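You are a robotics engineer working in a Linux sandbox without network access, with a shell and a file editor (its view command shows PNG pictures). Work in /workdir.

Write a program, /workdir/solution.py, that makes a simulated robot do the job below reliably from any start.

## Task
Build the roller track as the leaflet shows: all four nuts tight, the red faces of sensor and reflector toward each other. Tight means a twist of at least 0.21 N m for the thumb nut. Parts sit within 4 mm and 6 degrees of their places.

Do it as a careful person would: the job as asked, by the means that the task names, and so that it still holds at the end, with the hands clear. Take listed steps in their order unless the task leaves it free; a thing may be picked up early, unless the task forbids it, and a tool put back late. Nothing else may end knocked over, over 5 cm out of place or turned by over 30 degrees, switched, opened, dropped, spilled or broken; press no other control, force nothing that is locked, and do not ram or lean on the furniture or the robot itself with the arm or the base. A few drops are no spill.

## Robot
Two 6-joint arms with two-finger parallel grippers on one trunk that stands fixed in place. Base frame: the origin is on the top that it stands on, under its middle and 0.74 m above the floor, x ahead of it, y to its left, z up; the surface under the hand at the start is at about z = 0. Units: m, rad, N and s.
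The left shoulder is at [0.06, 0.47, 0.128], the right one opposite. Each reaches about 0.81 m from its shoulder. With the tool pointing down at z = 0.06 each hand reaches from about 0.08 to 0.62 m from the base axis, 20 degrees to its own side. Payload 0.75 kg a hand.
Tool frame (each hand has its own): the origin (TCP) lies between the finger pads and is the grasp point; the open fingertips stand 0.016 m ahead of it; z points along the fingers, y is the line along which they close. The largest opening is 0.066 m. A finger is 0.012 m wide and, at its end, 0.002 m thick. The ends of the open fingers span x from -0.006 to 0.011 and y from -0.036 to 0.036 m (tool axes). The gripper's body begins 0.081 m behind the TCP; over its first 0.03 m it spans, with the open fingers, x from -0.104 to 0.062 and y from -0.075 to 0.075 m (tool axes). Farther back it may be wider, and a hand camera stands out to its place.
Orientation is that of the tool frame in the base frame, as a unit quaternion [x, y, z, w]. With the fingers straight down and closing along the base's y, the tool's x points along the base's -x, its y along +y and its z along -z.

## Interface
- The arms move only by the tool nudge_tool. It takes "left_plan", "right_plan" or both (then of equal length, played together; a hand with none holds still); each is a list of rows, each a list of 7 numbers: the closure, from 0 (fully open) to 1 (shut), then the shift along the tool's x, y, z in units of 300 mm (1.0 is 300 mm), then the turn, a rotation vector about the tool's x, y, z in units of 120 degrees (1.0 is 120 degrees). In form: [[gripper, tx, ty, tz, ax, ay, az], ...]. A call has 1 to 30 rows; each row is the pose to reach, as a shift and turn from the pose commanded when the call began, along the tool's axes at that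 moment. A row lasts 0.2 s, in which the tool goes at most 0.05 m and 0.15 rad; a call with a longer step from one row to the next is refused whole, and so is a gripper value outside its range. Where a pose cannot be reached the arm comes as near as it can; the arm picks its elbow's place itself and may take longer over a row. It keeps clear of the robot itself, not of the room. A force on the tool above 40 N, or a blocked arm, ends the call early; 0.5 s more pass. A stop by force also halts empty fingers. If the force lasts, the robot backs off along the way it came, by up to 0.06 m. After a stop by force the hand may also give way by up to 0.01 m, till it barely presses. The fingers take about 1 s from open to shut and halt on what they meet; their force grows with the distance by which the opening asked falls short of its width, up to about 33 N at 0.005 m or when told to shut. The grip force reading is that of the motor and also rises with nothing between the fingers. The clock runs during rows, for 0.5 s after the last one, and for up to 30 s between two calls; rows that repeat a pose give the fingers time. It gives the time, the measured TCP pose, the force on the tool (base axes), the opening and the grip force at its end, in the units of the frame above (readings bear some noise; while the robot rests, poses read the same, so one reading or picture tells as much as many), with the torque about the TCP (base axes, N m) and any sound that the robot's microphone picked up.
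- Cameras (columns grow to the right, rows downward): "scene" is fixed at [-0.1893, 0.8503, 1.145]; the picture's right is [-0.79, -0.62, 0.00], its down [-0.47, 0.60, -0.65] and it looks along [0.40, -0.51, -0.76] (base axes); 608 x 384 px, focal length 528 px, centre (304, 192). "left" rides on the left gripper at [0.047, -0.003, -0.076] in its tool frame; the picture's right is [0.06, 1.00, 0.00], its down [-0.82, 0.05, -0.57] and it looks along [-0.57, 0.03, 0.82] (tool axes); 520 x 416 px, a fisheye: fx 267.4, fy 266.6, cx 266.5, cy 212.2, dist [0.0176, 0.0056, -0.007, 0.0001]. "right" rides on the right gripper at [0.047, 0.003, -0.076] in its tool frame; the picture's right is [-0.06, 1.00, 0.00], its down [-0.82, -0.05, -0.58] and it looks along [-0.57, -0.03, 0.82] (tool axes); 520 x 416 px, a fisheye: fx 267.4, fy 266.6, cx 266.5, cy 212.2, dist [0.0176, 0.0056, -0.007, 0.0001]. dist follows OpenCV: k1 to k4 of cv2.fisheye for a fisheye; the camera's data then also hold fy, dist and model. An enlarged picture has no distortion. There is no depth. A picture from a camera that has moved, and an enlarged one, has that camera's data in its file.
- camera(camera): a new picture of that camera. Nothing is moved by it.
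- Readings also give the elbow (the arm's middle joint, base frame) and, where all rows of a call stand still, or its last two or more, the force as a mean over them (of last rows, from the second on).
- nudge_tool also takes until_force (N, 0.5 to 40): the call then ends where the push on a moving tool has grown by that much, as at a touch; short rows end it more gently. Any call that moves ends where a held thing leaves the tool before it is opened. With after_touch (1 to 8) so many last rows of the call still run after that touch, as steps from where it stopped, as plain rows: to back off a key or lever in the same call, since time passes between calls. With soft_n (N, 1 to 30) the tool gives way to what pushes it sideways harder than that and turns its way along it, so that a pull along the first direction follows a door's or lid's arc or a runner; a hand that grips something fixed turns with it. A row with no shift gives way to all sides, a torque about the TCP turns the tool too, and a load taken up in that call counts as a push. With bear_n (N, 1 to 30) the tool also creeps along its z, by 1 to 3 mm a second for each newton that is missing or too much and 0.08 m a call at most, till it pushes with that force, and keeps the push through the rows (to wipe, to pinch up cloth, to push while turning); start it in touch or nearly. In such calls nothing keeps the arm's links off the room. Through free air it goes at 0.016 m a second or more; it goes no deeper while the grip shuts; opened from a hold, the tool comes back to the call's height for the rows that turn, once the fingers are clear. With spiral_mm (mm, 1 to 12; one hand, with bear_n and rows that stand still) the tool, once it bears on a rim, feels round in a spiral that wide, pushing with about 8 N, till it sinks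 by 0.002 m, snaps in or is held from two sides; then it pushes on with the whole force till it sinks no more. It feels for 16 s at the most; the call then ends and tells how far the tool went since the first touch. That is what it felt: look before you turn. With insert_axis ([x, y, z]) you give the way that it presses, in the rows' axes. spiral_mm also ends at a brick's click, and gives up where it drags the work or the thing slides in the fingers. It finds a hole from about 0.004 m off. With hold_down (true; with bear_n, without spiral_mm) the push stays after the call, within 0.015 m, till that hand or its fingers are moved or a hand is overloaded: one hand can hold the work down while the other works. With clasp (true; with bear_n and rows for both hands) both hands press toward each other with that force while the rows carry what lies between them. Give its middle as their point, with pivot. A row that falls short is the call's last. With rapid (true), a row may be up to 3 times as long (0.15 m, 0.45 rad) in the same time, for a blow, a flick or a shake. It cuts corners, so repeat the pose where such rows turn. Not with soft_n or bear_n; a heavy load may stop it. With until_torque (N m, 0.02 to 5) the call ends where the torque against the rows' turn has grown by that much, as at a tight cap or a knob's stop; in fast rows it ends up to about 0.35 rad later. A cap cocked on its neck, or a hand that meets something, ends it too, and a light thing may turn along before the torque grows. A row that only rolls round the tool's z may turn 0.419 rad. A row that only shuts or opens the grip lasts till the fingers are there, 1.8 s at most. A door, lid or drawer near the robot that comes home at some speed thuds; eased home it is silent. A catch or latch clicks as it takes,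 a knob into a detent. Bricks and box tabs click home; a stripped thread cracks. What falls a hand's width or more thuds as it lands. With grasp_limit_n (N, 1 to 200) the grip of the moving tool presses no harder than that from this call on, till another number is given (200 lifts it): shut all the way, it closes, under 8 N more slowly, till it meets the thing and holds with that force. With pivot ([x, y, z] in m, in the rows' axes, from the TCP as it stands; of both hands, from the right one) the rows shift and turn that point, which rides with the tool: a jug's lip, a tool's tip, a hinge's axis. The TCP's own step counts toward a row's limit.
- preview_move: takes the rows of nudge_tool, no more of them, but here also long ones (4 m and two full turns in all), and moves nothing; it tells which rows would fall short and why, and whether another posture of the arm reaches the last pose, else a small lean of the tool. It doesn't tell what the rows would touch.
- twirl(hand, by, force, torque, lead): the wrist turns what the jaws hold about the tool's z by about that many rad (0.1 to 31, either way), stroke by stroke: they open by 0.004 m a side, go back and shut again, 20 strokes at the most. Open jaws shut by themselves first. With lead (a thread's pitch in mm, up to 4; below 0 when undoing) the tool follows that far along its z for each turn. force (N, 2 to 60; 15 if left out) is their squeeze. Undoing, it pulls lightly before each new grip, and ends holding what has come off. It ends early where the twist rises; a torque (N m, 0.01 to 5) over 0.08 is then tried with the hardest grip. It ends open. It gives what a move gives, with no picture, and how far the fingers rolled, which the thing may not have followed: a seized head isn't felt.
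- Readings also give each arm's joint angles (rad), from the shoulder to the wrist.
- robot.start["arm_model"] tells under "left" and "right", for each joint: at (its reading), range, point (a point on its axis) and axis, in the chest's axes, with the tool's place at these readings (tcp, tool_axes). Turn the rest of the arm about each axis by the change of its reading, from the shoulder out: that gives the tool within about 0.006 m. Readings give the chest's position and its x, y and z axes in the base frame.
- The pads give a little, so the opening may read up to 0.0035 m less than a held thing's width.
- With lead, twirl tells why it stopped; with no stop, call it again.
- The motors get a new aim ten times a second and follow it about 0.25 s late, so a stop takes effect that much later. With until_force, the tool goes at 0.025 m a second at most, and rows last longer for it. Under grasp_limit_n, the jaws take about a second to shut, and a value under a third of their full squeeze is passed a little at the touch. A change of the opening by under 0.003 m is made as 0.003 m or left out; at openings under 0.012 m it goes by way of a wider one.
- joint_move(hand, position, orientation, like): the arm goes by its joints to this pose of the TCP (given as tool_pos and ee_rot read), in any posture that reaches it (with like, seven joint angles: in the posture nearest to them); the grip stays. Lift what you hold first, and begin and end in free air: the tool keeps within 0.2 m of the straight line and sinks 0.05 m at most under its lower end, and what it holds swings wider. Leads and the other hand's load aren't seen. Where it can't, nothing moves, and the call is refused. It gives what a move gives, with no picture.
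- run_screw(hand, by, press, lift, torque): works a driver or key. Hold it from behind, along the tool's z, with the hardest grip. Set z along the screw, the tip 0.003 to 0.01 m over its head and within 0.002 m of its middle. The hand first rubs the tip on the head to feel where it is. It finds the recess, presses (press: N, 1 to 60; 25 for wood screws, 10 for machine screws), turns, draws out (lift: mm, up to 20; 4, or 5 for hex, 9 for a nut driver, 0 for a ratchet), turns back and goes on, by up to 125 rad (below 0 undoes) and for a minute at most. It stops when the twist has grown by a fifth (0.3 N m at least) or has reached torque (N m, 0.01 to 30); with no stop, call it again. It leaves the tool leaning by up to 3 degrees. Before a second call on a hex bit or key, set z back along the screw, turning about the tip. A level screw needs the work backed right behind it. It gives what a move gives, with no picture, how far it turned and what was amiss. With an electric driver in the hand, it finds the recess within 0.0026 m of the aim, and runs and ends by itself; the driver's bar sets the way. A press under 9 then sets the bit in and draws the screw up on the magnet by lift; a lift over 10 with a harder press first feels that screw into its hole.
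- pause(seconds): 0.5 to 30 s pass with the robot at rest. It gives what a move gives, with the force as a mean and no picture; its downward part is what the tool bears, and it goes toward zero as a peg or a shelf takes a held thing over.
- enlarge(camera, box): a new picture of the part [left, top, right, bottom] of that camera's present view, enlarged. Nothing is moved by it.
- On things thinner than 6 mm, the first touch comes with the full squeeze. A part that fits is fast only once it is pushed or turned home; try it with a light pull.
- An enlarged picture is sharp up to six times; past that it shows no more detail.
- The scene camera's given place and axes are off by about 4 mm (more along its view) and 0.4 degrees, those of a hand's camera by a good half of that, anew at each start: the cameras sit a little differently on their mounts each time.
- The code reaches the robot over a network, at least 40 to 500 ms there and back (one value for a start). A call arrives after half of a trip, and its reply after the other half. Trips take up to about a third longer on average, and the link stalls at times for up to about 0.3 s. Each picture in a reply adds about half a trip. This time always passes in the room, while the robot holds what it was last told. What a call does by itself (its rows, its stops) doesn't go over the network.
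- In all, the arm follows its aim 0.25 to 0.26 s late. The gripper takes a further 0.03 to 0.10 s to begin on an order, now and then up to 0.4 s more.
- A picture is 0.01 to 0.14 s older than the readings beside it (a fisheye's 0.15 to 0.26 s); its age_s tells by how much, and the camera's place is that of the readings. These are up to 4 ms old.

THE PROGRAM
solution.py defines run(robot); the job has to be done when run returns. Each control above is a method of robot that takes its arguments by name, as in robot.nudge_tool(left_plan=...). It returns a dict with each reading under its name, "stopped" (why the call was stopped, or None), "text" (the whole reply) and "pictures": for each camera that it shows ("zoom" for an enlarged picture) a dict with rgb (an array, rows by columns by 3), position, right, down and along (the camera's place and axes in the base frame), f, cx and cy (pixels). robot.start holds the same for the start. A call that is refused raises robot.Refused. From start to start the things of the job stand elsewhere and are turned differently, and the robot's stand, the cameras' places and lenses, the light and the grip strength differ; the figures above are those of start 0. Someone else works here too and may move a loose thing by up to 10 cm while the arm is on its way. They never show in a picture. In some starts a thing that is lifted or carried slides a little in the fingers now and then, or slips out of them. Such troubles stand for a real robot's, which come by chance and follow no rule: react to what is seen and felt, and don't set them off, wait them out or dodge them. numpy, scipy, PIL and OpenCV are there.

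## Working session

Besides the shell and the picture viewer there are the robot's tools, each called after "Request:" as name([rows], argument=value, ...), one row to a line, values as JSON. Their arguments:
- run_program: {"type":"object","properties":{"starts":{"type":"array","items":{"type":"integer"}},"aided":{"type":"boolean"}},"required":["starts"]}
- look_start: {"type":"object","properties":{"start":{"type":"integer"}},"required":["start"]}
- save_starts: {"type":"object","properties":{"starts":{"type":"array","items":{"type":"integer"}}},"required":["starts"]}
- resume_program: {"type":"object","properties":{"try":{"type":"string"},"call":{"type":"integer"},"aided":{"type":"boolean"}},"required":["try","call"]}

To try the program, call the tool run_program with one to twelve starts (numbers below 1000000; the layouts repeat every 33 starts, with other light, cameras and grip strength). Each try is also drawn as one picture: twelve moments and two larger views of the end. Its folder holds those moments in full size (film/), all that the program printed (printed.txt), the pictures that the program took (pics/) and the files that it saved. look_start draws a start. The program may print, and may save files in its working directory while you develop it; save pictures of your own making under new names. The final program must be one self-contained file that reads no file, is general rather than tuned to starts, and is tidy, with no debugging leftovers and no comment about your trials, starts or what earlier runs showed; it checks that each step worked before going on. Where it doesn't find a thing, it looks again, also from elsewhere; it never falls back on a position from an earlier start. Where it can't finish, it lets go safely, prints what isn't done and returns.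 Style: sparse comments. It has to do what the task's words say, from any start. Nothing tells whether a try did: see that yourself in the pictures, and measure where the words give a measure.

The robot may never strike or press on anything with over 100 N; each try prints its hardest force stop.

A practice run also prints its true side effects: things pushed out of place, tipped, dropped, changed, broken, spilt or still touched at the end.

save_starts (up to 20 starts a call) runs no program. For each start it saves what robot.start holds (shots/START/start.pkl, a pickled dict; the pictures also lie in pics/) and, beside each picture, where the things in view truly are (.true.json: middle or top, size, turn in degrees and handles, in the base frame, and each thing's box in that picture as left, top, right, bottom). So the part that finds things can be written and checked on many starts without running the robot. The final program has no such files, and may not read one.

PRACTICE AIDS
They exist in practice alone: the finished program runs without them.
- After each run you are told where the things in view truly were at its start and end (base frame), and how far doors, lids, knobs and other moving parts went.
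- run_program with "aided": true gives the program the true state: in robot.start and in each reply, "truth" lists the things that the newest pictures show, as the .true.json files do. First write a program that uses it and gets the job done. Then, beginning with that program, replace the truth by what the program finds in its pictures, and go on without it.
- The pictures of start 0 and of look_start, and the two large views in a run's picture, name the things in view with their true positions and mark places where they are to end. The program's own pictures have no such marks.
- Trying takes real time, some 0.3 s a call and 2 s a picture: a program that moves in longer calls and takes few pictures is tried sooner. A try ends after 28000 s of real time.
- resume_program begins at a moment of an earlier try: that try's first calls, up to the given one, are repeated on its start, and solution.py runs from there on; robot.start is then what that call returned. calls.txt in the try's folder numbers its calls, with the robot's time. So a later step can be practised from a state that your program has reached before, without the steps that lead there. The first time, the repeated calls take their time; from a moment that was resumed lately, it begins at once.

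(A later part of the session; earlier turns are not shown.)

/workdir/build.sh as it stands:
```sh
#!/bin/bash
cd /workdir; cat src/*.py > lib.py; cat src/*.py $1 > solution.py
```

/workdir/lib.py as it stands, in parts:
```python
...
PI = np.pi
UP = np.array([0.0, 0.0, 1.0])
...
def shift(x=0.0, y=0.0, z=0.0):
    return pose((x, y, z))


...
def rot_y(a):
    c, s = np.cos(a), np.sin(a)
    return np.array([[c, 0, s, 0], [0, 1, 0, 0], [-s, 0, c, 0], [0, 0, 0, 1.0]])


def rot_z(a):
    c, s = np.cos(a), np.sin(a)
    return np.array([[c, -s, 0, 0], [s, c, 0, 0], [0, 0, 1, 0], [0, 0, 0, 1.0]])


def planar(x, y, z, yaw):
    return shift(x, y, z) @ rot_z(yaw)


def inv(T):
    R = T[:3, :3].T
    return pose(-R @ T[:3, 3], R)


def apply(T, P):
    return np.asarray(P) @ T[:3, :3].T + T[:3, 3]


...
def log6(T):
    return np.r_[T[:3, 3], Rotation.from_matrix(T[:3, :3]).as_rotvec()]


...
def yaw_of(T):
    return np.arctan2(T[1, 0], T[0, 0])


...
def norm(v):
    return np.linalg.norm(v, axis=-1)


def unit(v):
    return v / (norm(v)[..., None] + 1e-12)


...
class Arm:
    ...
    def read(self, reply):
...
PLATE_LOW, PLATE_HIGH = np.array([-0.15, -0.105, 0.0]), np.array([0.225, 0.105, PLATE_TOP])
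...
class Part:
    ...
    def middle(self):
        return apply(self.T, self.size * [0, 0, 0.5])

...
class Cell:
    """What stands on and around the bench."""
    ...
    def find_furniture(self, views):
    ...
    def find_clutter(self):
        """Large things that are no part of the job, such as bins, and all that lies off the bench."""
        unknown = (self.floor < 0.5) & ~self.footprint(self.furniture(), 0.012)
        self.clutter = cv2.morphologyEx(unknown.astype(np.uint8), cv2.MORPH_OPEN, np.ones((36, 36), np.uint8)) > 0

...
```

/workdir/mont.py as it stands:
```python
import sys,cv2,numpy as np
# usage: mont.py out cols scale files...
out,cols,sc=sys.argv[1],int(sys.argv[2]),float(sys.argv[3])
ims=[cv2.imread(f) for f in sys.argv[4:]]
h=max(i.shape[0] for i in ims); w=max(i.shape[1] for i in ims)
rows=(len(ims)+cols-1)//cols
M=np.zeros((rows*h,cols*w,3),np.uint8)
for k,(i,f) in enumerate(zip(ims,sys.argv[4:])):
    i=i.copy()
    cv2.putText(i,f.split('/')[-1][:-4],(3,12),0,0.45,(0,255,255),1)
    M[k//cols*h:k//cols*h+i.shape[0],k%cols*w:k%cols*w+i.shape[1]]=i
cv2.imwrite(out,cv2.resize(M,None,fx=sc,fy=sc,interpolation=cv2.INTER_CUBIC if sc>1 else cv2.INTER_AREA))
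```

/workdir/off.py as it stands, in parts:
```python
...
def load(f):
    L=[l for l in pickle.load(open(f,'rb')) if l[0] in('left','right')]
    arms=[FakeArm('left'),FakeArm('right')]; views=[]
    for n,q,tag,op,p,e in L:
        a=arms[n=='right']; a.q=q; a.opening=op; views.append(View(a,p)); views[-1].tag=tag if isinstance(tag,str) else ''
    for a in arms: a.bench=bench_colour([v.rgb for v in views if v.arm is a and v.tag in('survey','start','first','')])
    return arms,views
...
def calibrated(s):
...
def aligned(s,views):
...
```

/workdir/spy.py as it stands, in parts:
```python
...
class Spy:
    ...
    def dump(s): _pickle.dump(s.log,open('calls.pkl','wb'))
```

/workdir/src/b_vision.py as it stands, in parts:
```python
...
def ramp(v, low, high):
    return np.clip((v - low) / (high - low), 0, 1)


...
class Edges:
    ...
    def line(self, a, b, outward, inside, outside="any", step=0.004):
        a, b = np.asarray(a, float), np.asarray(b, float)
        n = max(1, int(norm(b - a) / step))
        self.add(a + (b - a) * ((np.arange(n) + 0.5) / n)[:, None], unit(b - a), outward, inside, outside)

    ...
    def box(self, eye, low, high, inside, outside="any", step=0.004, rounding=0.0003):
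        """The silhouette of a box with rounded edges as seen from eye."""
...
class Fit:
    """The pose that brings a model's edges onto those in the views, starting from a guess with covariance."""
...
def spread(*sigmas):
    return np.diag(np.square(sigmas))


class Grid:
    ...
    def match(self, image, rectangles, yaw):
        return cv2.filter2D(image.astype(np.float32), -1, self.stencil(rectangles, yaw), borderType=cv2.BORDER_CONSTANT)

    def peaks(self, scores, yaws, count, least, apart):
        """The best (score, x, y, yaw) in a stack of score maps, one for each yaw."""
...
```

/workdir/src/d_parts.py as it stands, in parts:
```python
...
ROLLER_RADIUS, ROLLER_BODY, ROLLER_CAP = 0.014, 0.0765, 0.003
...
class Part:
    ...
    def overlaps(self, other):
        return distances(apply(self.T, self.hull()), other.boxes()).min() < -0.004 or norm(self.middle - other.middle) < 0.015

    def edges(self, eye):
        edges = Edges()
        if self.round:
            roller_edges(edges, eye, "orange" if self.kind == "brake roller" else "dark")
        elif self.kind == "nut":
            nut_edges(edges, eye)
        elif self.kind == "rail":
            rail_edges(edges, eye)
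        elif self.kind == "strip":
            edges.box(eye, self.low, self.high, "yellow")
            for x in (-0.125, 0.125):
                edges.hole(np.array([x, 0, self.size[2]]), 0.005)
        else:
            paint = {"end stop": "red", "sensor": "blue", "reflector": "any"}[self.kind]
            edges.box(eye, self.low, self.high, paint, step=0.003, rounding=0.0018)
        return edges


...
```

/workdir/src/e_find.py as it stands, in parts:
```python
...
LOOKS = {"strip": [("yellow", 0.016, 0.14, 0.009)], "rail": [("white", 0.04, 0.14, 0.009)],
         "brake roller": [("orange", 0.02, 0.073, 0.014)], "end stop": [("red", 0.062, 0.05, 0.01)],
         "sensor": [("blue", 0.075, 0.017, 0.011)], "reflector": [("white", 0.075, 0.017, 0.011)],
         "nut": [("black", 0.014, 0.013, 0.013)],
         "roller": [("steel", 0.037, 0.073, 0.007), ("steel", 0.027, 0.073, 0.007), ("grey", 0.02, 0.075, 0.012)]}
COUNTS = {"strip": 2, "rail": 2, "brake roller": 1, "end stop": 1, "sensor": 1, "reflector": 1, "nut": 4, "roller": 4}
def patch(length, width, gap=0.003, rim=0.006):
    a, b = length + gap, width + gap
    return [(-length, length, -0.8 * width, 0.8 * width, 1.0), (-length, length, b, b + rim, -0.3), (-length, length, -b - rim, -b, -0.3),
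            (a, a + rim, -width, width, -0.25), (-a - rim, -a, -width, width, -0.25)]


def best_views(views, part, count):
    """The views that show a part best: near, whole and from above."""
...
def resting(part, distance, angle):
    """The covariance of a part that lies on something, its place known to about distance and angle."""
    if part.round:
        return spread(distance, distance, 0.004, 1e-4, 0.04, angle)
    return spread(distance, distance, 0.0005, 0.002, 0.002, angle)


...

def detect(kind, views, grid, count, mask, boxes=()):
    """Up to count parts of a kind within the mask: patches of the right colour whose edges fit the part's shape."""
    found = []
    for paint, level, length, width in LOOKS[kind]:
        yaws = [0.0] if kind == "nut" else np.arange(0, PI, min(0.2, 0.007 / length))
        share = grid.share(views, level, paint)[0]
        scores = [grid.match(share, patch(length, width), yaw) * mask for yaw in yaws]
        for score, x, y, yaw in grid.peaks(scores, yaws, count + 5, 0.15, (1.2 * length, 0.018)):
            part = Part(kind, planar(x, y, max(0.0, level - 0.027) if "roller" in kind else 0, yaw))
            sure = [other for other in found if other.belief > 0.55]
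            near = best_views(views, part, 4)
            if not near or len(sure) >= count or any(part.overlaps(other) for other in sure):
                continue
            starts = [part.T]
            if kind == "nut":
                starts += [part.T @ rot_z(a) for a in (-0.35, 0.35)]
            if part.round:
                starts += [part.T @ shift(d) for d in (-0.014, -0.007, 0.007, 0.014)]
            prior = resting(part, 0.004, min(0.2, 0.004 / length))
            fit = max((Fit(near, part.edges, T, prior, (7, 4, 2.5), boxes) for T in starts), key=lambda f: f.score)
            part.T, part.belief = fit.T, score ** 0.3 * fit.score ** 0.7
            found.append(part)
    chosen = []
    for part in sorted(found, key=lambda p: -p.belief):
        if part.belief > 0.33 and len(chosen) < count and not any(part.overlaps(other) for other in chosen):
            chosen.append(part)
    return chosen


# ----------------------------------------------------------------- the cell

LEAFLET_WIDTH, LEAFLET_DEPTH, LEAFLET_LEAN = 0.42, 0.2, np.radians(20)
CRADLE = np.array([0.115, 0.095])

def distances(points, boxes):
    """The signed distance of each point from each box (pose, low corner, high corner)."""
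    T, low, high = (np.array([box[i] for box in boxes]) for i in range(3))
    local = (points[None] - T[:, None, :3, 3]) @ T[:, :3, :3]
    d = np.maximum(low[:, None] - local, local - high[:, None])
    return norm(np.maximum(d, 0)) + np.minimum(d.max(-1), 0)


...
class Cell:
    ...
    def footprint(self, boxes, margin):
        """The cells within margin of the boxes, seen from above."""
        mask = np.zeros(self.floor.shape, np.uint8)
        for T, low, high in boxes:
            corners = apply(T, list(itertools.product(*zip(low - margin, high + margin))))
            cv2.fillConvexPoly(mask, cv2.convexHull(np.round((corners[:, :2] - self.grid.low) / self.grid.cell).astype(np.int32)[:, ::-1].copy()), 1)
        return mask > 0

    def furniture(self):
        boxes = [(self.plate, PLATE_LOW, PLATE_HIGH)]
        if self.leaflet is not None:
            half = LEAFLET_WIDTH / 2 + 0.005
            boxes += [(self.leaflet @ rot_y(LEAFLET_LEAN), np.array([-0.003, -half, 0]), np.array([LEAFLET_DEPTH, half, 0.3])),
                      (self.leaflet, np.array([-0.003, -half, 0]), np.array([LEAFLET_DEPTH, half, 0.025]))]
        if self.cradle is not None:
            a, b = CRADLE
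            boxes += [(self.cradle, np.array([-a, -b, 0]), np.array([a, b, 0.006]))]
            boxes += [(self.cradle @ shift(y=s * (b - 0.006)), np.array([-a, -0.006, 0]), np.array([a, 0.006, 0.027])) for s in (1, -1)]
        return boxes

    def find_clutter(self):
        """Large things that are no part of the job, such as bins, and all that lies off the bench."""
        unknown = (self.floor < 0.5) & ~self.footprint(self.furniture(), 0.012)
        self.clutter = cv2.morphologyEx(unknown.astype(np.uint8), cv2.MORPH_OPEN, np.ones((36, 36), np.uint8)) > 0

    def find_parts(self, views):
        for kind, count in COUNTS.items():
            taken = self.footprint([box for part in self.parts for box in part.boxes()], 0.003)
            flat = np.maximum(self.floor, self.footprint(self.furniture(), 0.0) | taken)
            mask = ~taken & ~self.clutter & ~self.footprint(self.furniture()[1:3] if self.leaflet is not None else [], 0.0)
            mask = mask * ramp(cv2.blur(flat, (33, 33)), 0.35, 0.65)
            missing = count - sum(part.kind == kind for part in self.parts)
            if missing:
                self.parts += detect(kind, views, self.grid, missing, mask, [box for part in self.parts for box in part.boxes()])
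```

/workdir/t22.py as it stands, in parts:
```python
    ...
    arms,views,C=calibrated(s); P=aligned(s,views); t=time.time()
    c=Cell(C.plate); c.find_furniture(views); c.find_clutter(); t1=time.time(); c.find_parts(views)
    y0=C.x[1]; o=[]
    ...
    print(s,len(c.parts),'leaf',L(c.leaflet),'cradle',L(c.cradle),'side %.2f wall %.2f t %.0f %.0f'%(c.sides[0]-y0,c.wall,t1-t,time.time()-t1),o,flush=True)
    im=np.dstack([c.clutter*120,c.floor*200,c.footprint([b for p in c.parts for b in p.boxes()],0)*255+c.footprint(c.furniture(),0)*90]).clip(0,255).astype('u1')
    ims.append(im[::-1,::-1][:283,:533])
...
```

View /workdir/v/a.png

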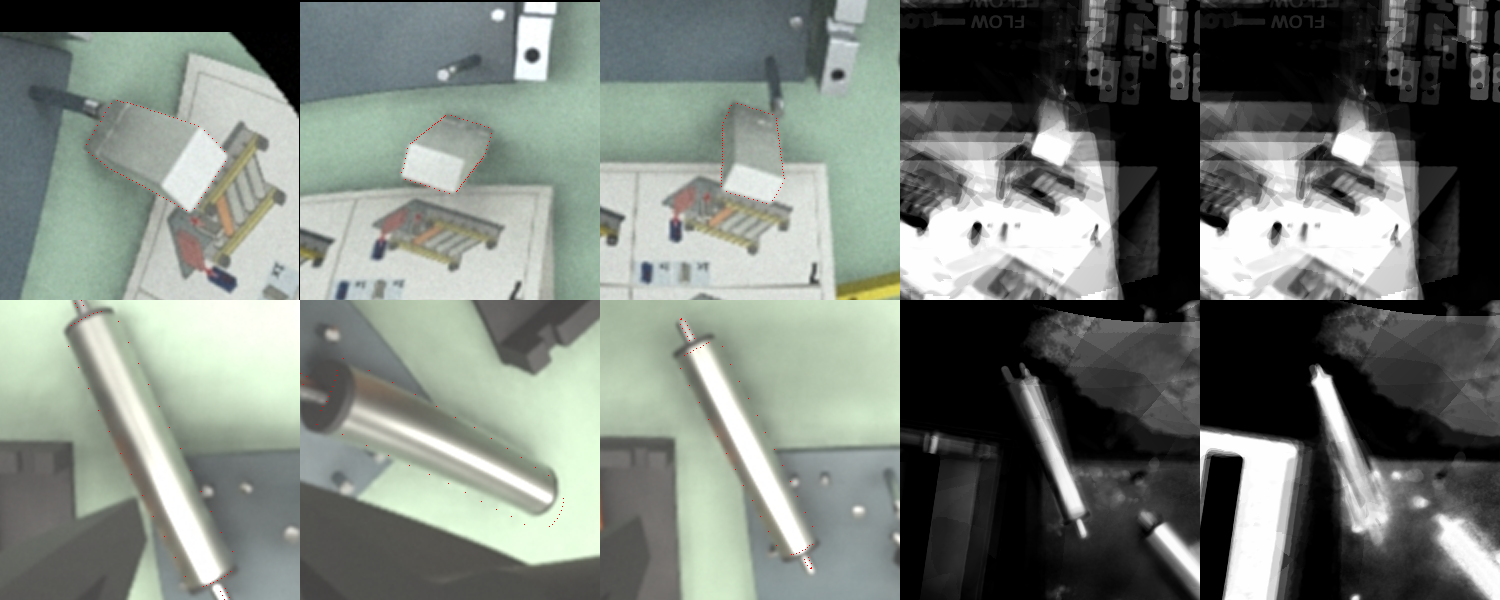

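```bash
cd /workdir; python - <<'E'
f='/workdir/src/e_find.py'; s=open(f).read()
a=s.index('def detect'); b=s.index('# ----------------------------------------------------------------- the cell')
s=s[:a]+s[b:]
s=s.replace('''"reflector": [("white", 0.075, 0.017, 0.011)],''','''"reflector": [("white", 0.075, 0.017, 0.011), ("grey", 0.035, 0.017, 0.011)],''')
s=s.replace('''return spread(distance, distance, 0.004, 1e-4, 0.04, angle)''','''return spread(distance, distance, 0.0015, 1e-4, 0.02, angle)''')
a=s.index('    def find_parts')
s=s[:a]+'''    def lay(self, part, T):
        """The pose in which a part lies at the place and yaw of T; a roller may lie across an edge."""
        T = planar(T[0, 3], T[1, 3], 0, yaw_of(T))
        s = np.linspace(-0.093, 0.093, 32)
        points = apply(T, np.c_[s * part.round, 0 * s, 0 * s + 0.001])
        supports = [(self.plate, PLATE_LOW, PLATE_HIGH)] + self.cradle_boxes(NOTCH)
        ground = ((distances(points, supports) < 0) * np.array([[high[2]] for _, _, high in supports])).max(0)
        if not part.round:
            return T @ shift(z=ground[0])
        need = ground + np.where(np.abs(s) < ROLLER_BODY, ROLLER_RADIUS, 0.0035)
        slopes = np.linspace(-0.25, 0.25, 101)
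        heights = (need - np.outer(slopes, s)).max(1)
        best = np.argmin(heights + 1e-4 * np.abs(slopes))
        return T @ shift(z=heights[best]) @ rot_y(-np.arctan(slopes[best])) @ shift(z=-ROLLER_RADIUS)

    def detect(self, kind, views, count, mask, others):
        """Up to count parts of a kind within the mask: patches of the right colour whose edges fit the part's shape."""
        found, boxes = [], [box for part in others for box in part.boxes()]
        for paint, level, length, width in LOOKS[kind]:
            if sum(part.belief > 0.55 for part in found) >= count:
                break
            yaws = [0.0] if kind == "nut" else np.arange(0, PI, min(0.2, 0.007 / length))
            share = self.grid.share(views, level, paint)[0]
            scores = [self.grid.match(share, patch(length, width), yaw) * mask for yaw in yaws]
            for score, x, y, yaw in self.grid.peaks(scores, yaws, count + 7, 0.15, (1.2 * length, 0.018)):
                part = Part(kind, planar(x, y, 0, yaw))
                sure = [other for other in found if other.belief > 0.55]
                starts = [part.T]
                if part.round:
                    starts += [part.T @ shift(d) for d in (-0.014, -0.007, 0.007, 0.014)]
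                elif length < 0.02:
                    starts += [part.T @ rot_z(a) for a in (-0.35, 0.35)]
                starts = [self.lay(part, T) for T in starts]
                part.T = starts[0]
                near = best_views(views, part, 4)
                if near and len(sure) < count and not any(part.overlaps(other) for other in sure):
                    prior = resting(part, 0.004, min(0.2, 0.004 / length))
                    fit = max((Fit(near, part.edges, T, prior, (7, 4, 2.5), boxes) for T in starts), key=lambda f: f.score)
                    part.T, part.belief = fit.T, score ** 0.3 * fit.score ** 0.7
                    found.append(part)
        chosen = []
        for part in sorted(found, key=lambda p: -p.belief):
            if part.belief > 0.36 and len(chosen) < count and not any(part.overlaps(other) for other in chosen + others):
                chosen.append(part)
        return chosen

    def open_ground(self, others):
        """Where a loose part may lie, from 0 to 1."""
        taken = self.footprint([box for part in others for box in part.boxes()], 0.003)
        flat = np.maximum(self.floor, self.footprint(self.furniture(), 0.0) | taken)
        return ~(taken | self.clutter | self.footprint(self.leaflet_boxes(), 0.0)) * ramp(cv2.blur(flat, (33, 33)), 0.35, 0.65)

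    def find_parts(self, views):
        for kind, count in COUNTS.items():
            missing = count - sum(part.kind == kind for part in self.parts)
            if missing:
                self.parts += self.detect(kind, views, missing, self.open_ground(self.parts), self.parts)


'''
a=s.index('    def furniture'); b=s.index('    def find_clutter')
s=s[:a]+'''    def leaflet_boxes(self):
        if self.leaflet is None:
            return []
        half = LEAFLET_WIDTH / 2 + 0.005
        return [(self.leaflet @ rot_y(LEAFLET_LEAN), np.array([-0.003, -half, 0]), np.array([LEAFLET_DEPTH, half, 0.3])),
                (self.leaflet, np.array([-0.003, -half, 0]), np.array([LEAFLET_DEPTH, half, 0.004]))]

    def cradle_boxes(self, rib=0.027):
        if self.cradle is None:
            return []
        a, b = CRADLE
        ribs = [(self.cradle @ shift(y=s * (b - 0.006)), np.array([-a, -0.006, 0]), np.array([a, 0.006, rib])) for s in (1, -1)]
        return [(self.cradle, np.array([-a, -b, 0]), np.array([a, b, 0.006]))] + ribs

    def furniture(self):
        return [(self.plate, PLATE_LOW, PLATE_HIGH)] + self.leaflet_boxes() + self.cradle_boxes()

'''+s[b:]
s=s.replace('CRADLE = np.array([0.115, 0.095])','CRADLE, NOTCH = np.array([0.115, 0.095]), 0.0205')
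open(f,'w').write(s)
f='/workdir/src/d_parts.py'; s=open(f).read()
s=s.replace('''            edges.box(eye, self.low, self.high, paint, step=0.003, rounding=0.0018)
''','''            edges.box(eye, self.low + [0.0003, 0.0003, 0], self.high - 0.0003, paint, step=0.003, rounding=0.0018)
            corners = np.array([(-1, -1, 1), (1, -1, 1), (1, 1, 1), (-1, 1, 1)]) * (self.high - 0.0008)
            for a, b in zip(corners, np.roll(corners, -1, 0)):
                outward = np.cross(unit(b - a), UP)
                if unit(eye - a) @ outward > 0.1:
                    edges.line(a, b, outward - UP, "light", step=0.004)
''')
open(f,'w').write(s)
E
./build.sh; python t22.py v/a.png 0 2 3 4 7 8 1 5 6 > v/o1 2>&1 & python t22.py v/b.png 9 10 12 13 15 16 17 21 22 30 > v/o2 2>&1; wait; cat v/o1 v/o2 | sed 's/leaf.*wall//'
```

```text
0 16  0.76 t 5 45 ['nut b0.88 e82 0°']
2 15  0.76 t 5 33 []
3 16  0.75 t 6 38 []
4 16  0.70 t 6 40 []
7 16  0.75 t 6 39 []
8 16  0.75 t 6 37 []
1 16  0.77 t 4 31 []
5 16  0.75 t 5 30 ['roller b0.52 e7 -0°']
6 16  0.75 t 4 31 ['nut b0.91 e70 -23°', 'roller b0.44 e1 0°']
9 16  0.75 t 5 41 []
10 16  0.74 t 5 39 ['sensor b0.84 e0 179° unsure']
12 16  0.76 t 6 26 ['nut b0.95 e172 -10°', 'nut b0.92 e130 6°']
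13 16  0.75 t 5 37 []
15 16  0.74 t 6 30 []
16 16  0.70 t 5 40 []
17 16  0.76 t 5 32 ['reflector b0.75 e1 0° unsure']
21 16  0.75 t 4 33 ['nut b0.89 e1 5°', 'roller b0.56 e7 4°', 'roller b0.53 e7 0°']
22 16  0.83 t 4 27 ['reflector b0.96 e3 179° unsure', 'nut b0.82 e2 -7°']
30 16  0.76 t 4 30 ['nut b0.88 e1 -5°']
```

```bash
cd /workdir; cat > t25.py <<'E'
from off import *
np.set_printoptions(precision=3)
s=2; arms,views,C=calibrated(s); p=min([p for p in aligned(s,views) if p.kind=='roller'],key=lambda p:p.T[0,3])
c=Cell(C.plate); c.find_furniture(views); c.find_clutter()
print(log6(p.T),log6(inv(p.T)@c.lay(p,p.T)))
vs=best_views(views,p,4)
for d in (-.007,0,.007):
    f=Fit(vs,p.edges,c.lay(p,p.T@shift(d)),resting(p,.004,.05),(7,4,2.5)); print(f.score,log6(inv(p.T)@f.T))
m=c.open_ground([])
for paint,level,length,width in LOOKS['roller']:
    yaws=np.arange(0,PI,.007/length); sh=c.grid.share(views,level,paint)[0]
    print([np.round(x,2).tolist() for x in c.grid.peaks([c.grid.match(sh,patch(length,width),y)*m for y in yaws],yaws,11,.15,(1.2*length,.018)) if norm(x[1:3]-p.T[:2,3])<.05])
E
python t25.py
```

```text
[ 0.236 -0.12   0.011  0.     0.     0.353] [ 0.002  0.    -0.     0.    -0.139  0.   ]
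0.5765788479795626 [ 0.001 -0.     0.    -0.002 -0.15   0.038]
0.5749489124280952 [ 0.001 -0.     0.    -0.003 -0.153  0.038]
0.5164498208785964 [ 0.001 -0.001 -0.002 -0.002 -0.126  0.028]
[[0.55, 0.23, -0.12, 0.38]]
[[0.63, 0.23, -0.12, 0.38]]
[[0.46, 0.22, -0.13, 0.28]]
```

```bash
cd /workdir; python - <<'E'
f='/workdir/src/e_find.py'; s=open(f).read()
s=s.replace('''            if sum(part.belief > 0.55 for part in found) >= count:
''','''            if len(distinct(found, others, 0.55)) >= count:
''')
s=s.replace('''sure = [other for other in found if other.belief > 0.55]''','''sure = distinct(found, others, 0.55)''')
a=s.index('        chosen = []\n'); b=s.index('    def open_ground')
s=s[:a]+'''        return distinct(found, others, 0.36)[:count]

'''+s[b:]
s=s.replace('''# ----------------------------------------------------------------- the cell''','''def distinct(found, others, belief):
    """Those of the parts found that are believed in and overlap no better one, best first."""
    chosen = []
    for part in sorted(found, key=lambda p: -p.belief):
        if part.belief > belief and not any(part.overlaps(other) for other in chosen + others):
            chosen.append(part)
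    return chosen


# ----------------------------------------------------------------- the cell''')
open(f,'w').write(s)
E
./build.sh; python t22.py v/a.png 2 | sed 's/leaf.*wall//'; cat exp5.py | head -70; python - <<'E'
import pickle
d=pickle.load(open('/workdir/shots/0/start.pkl','rb'))
print(d.keys()); print(d['text'][:600])
E
```

```text
2 15  0.76 t 6 31 []
def hover(x, y, z, yaw=0.0, tilt=0.0):
    return planar(x, y, z, yaw) @ DOWN @ rot_y(-tilt)
TIP=np.array([.004,0,.016])
def run(robot):
    robot=Spy(robot)
    L,R=Arm(robot,'left'),Arm(robot,'right'); L.offsets,R.offsets=OFF
    def go(a,T,cl=None): a.follow(a.sweep(a.q,a.solve(T)),closure=cl,rest=2)
    def zoom(a,P,h):
        v=View(a,robot.camera(camera=a.name)['pictures'][a.name]); c=np.clip(v.project(np.array(P)),h,[520-h,416-h])
        robot.enlarge(camera=a.name,box=[int(c[0]-h),int(c[1]-h),int(c[0]+h),int(c[1]+h)])
    a=L
    for k in range(2):
      for name,x,y,yaw,ztip,w in (('refl',.403,.379,-139,.045,.022),):
        yaw=wrap(np.radians(yaw)+.5,PI)-.5
        G=hover(x,y,ztip,yaw)@shift(*-TIP)
        go(a,shift(z=.12)@G,1-(w+.016)/.066)
        a.follow(a.line(shift(z=.04)@G)); a.settle(shift(z=.04)@G)
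        a.follow(a.line(G,.012)); robot.camera(camera='left')
        a.send([a.command]*2,[1,1]); robot.camera(camera='left')
        a.follow(a.line(shift(z=.12)@G,.02)); robot.camera(camera='left')
        a.follow(a.line(shift(z=.03)@G)); a.send(a.line(shift(z=-.004)@G,.005),until_force=12); print(a.tool[2,3]-G[2,3])
        cl=1-(w+.016)/.066
        a.send([a.command]*3,[cl]*3); a.follow(a.line(shift(z=.12)@G))
    a=R
    go(a,hover(.46,-.222,.09)); zoom(a,[.477,-.222,.009],45)
    go(a,hover(.36,-.222,.075)); zoom(a,[.477,-.222,.009],45)
    go(a,hover(.3,-.3,.12)); zoom(a,[.3,-.4,.02],150); zoom(a,[.39,-.33,.02],70)
    go(a,hover(.25,-.615,.1,np.radians(-8))); zoom(a,[.31,-.626,.014],50)
    go(a,hover(.3,-.3,.13,PI/2+.5)); go(a,hover(.42,-.16,.16,np.radians(90)));  zoom(a,[.52,-.2,.02],110)
    robot.dump()
OFF=np.array([[-0.020836829645474685, 0.0005096369416197157, -0.0025446598541417806, 0.046946784161855264, 0.01723264607588, -0.037895342835375136], [0.011822672025568779, -0.0020234889286524596, 0.0017973764204060232, -0.034762771015356235, -0.0045937423204397915, 0.0012276768784319817]])
dict_keys(['stopped', 'text', 'time_s', 'left_tool_pos', 'left_ee_rot', 'left_contact_force', 'left_moment', 'left_opening', 'left_gripper_force', 'left_joint angles', 'left_elbow', 'right_tool_pos', 'right_ee_rot', 'right_contact_force', 'right_moment', 'right_opening', 'right_gripper_force', 'right_joint angles', 'right_elbow', 'chest position', 'chest axes', 'pictures', 'arm_model'])
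time_s: 0.0
left_tool_pos: [0.297, 0.1923, 0.2849]
left_ee_rot: [0.002, 1.0, 0.004, -0.004]
left_contact_force: [0.4, -0.4, 1.5]
left_moment: [-0.01, 0.04, 0.0]
left_opening: 0.0659
left_gripper_force: 0.1
left_joint angles: [0.864, 0.047, 0.0, 1.323, 0.002, 1.784, 0.86]
left_elbow: [0.1079, 0.4141, 0.425]
right_tool_pos: [0.3318, -0.1197, 0.2426]
right_ee_rot: [-0.003, 1.0, -0.007, -0.005]
right_contact_force: [-1.0, -0.2, -0.7]
right_moment: [0.05, 0.0, 0.01]
right_opening: 0.0659
right_gripper_force: 0.0
right_joint angles: [0.911, 0.319, 0.0, 1.089, 0.0, 1.751, 0.906]
right_elbow: [0.1518,
```

```bash
cd /workdir; cat > t25.py <<'E'
from off import *
np.set_printoptions(precision=3)
s=2; arms,views,C=calibrated(s); P=aligned(s,views)
for p in P:
    if p.round: print(p.kind,p.middle,round(np.degrees(yaw_of(p.T))))
c=Cell(C.plate); c.find_furniture(views); c.find_clutter()
import lib
d0=lib.distinct
def d(f,o,b):
    if b<.5: print([(p.middle.tolist().__repr__()[:0],np.round(p.middle,3).tolist(),round(p.belief,2),[q.kind for q in f if q is not p and p.overlaps(q)]) for p in f])
    return d0(f,o,b)
lib.distinct=d
c.parts=[p for p in P if p.kind!='roller']
c.find_parts(views); print(len(c.parts))
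E
python t25.py
```

```text
roller [0.372 0.034 0.026] 41
roller [ 0.292 -0.395  0.024] -9
roller [ 0.236 -0.12   0.025] 20
brake roller [ 0.313 -0.254  0.024] -9
roller [ 0.306 -0.301  0.024] -9
[('', [0.306, -0.302, 0.023], np.float64(0.57), []), ('', [0.292, -0.396, 0.023], np.float64(0.67), []), ('', [0.37, 0.034, 0.025], np.float64(0.53), ['roller', 'roller']), ('', [0.235, -0.12, 0.025], np.float64(0.56), []), ('', [0.033, 0.021, 0.014], np.float64(0.16), []), ('', [0.604, 0.855, 0.014], np.float64(0.15), []), ('', [0.505, 0.198, 0.014], np.float64(0.16), ['roller']), ('', [0.334, 0.035, 0.026], np.float64(0.17), ['roller', 'roller']), ('', [0.503, 0.082, 0.014], np.float64(0.12), ['roller']), ('', [0.323, 0.332, 0.014], np.float64(0.12), []), ('', [0.502, 0.152, 0.014], np.float64(0.18), ['roller', 'roller']), ('', [0.371, 0.033, 0.026], np.float64(0.57), ['roller', 'roller'])]
16
```

```bash
cd /workdir; python - <<'E'
f='/workdir/src/e_find.py'; s=open(f).read()
s=s.replace('''return ~(taken | self.clutter | self.footprint(self.leaflet_boxes(), 0.0)) * ramp(cv2.blur(flat, (33, 33)), 0.35, 0.65)''','''return ~(taken | self.footprint(self.leaflet_boxes(), 0.0)) * ramp(cv2.blur(flat, (33, 33)), 0.1, 0.55)''')
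s=s.replace('''        unknown = (self.floor < 0.5) & ~self.footprint(self.furniture(), 0.012)
        self.clutter = cv2.morphologyEx(unknown.astype(np.uint8), cv2.MORPH_OPEN, np.ones((36, 36), np.uint8)) > 0
''','''        known = self.footprint(self.furniture() + [box for part in self.parts for box in part.boxes()], 0.014)
        unknown = cv2.morphologyEx(np.uint8((self.floor < 0.5) & ~known), cv2.MORPH_CLOSE, np.ones((4, 4), np.uint8))
        clutter = cv2.morphologyEx(unknown, cv2.MORPH_OPEN, np.ones((21, 21), np.uint8))
        self.room = (cv2.distanceTransform(1 - clutter, cv2.DIST_L2, 5) - 0.5) * self.grid.cell
''')
open(f,'w').write(s)
f='/workdir/t22.py'; s=open(f).read()
s=s.replace('c.find_clutter(); t1=time.time(); c.find_parts(views)','t1=time.time(); c.find_parts(views); c.find_clutter(); pickle.dump((c,[(a.offsets,a.mount) for a in arms]),open(f"v/cell{s}.pkl","wb"))').replace('c.clutter*120','(c.room<0)*120')
open(f,'w').write(s)
E
./build.sh; python t22.py v/a.png 0 2 3 4 7 8 1 5 6 > v/o1 2>&1 & python t22.py v/b.png 9 10 12 13 15 16 17 21 22 30 > v/o2 2>&1; wait; cat v/o1 v/o2 | sed 's/leaf.*wall//'; python mont.py v/c.png 1 .7 v/a.png v/b.png
```

```text
0 16  0.76 t 6 39 ['nut b0.88 e82 0°']
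2 16  0.76 t 5 29 []
3 16  0.75 t 4 36 []
4 16  0.70 t 5 40 []
7 16  0.75 t 6 39 []
8 16  0.75 t 6 36 []
1 16  0.77 t 4 31 []
5 16  0.75 t 4 31 ['roller b0.52 e7 -0°']
6 16  0.75 t 4 33 ['nut b0.91 e70 -23°', 'roller b0.44 e1 0°']
9 16  0.75 t 6 38 []
10 16  0.74 t 5 38 ['sensor b0.84 e0 179° unsure']
12 16  0.76 t 5 24 ['nut b0.95 e172 -10°', 'nut b0.92 e130 6°']
13 16  0.75 t 5 36 []
15 16  0.74 t 5 34 []
16 16  0.70 t 6 40 []
17 16  0.76 t 4 28 ['reflector b0.75 e1 0° unsure']
21 16  0.75 t 5 31 ['nut b0.89 e1 5°', 'roller b0.56 e7 4°', 'roller b0.53 e7 0°']
22 16  0.83 t 5 30 ['reflector b0.96 e3 179° unsure', 'nut b0.82 e2 -7°']
30 16  0.76 t 5 31 ['nut b0.88 e1 -5°']
```

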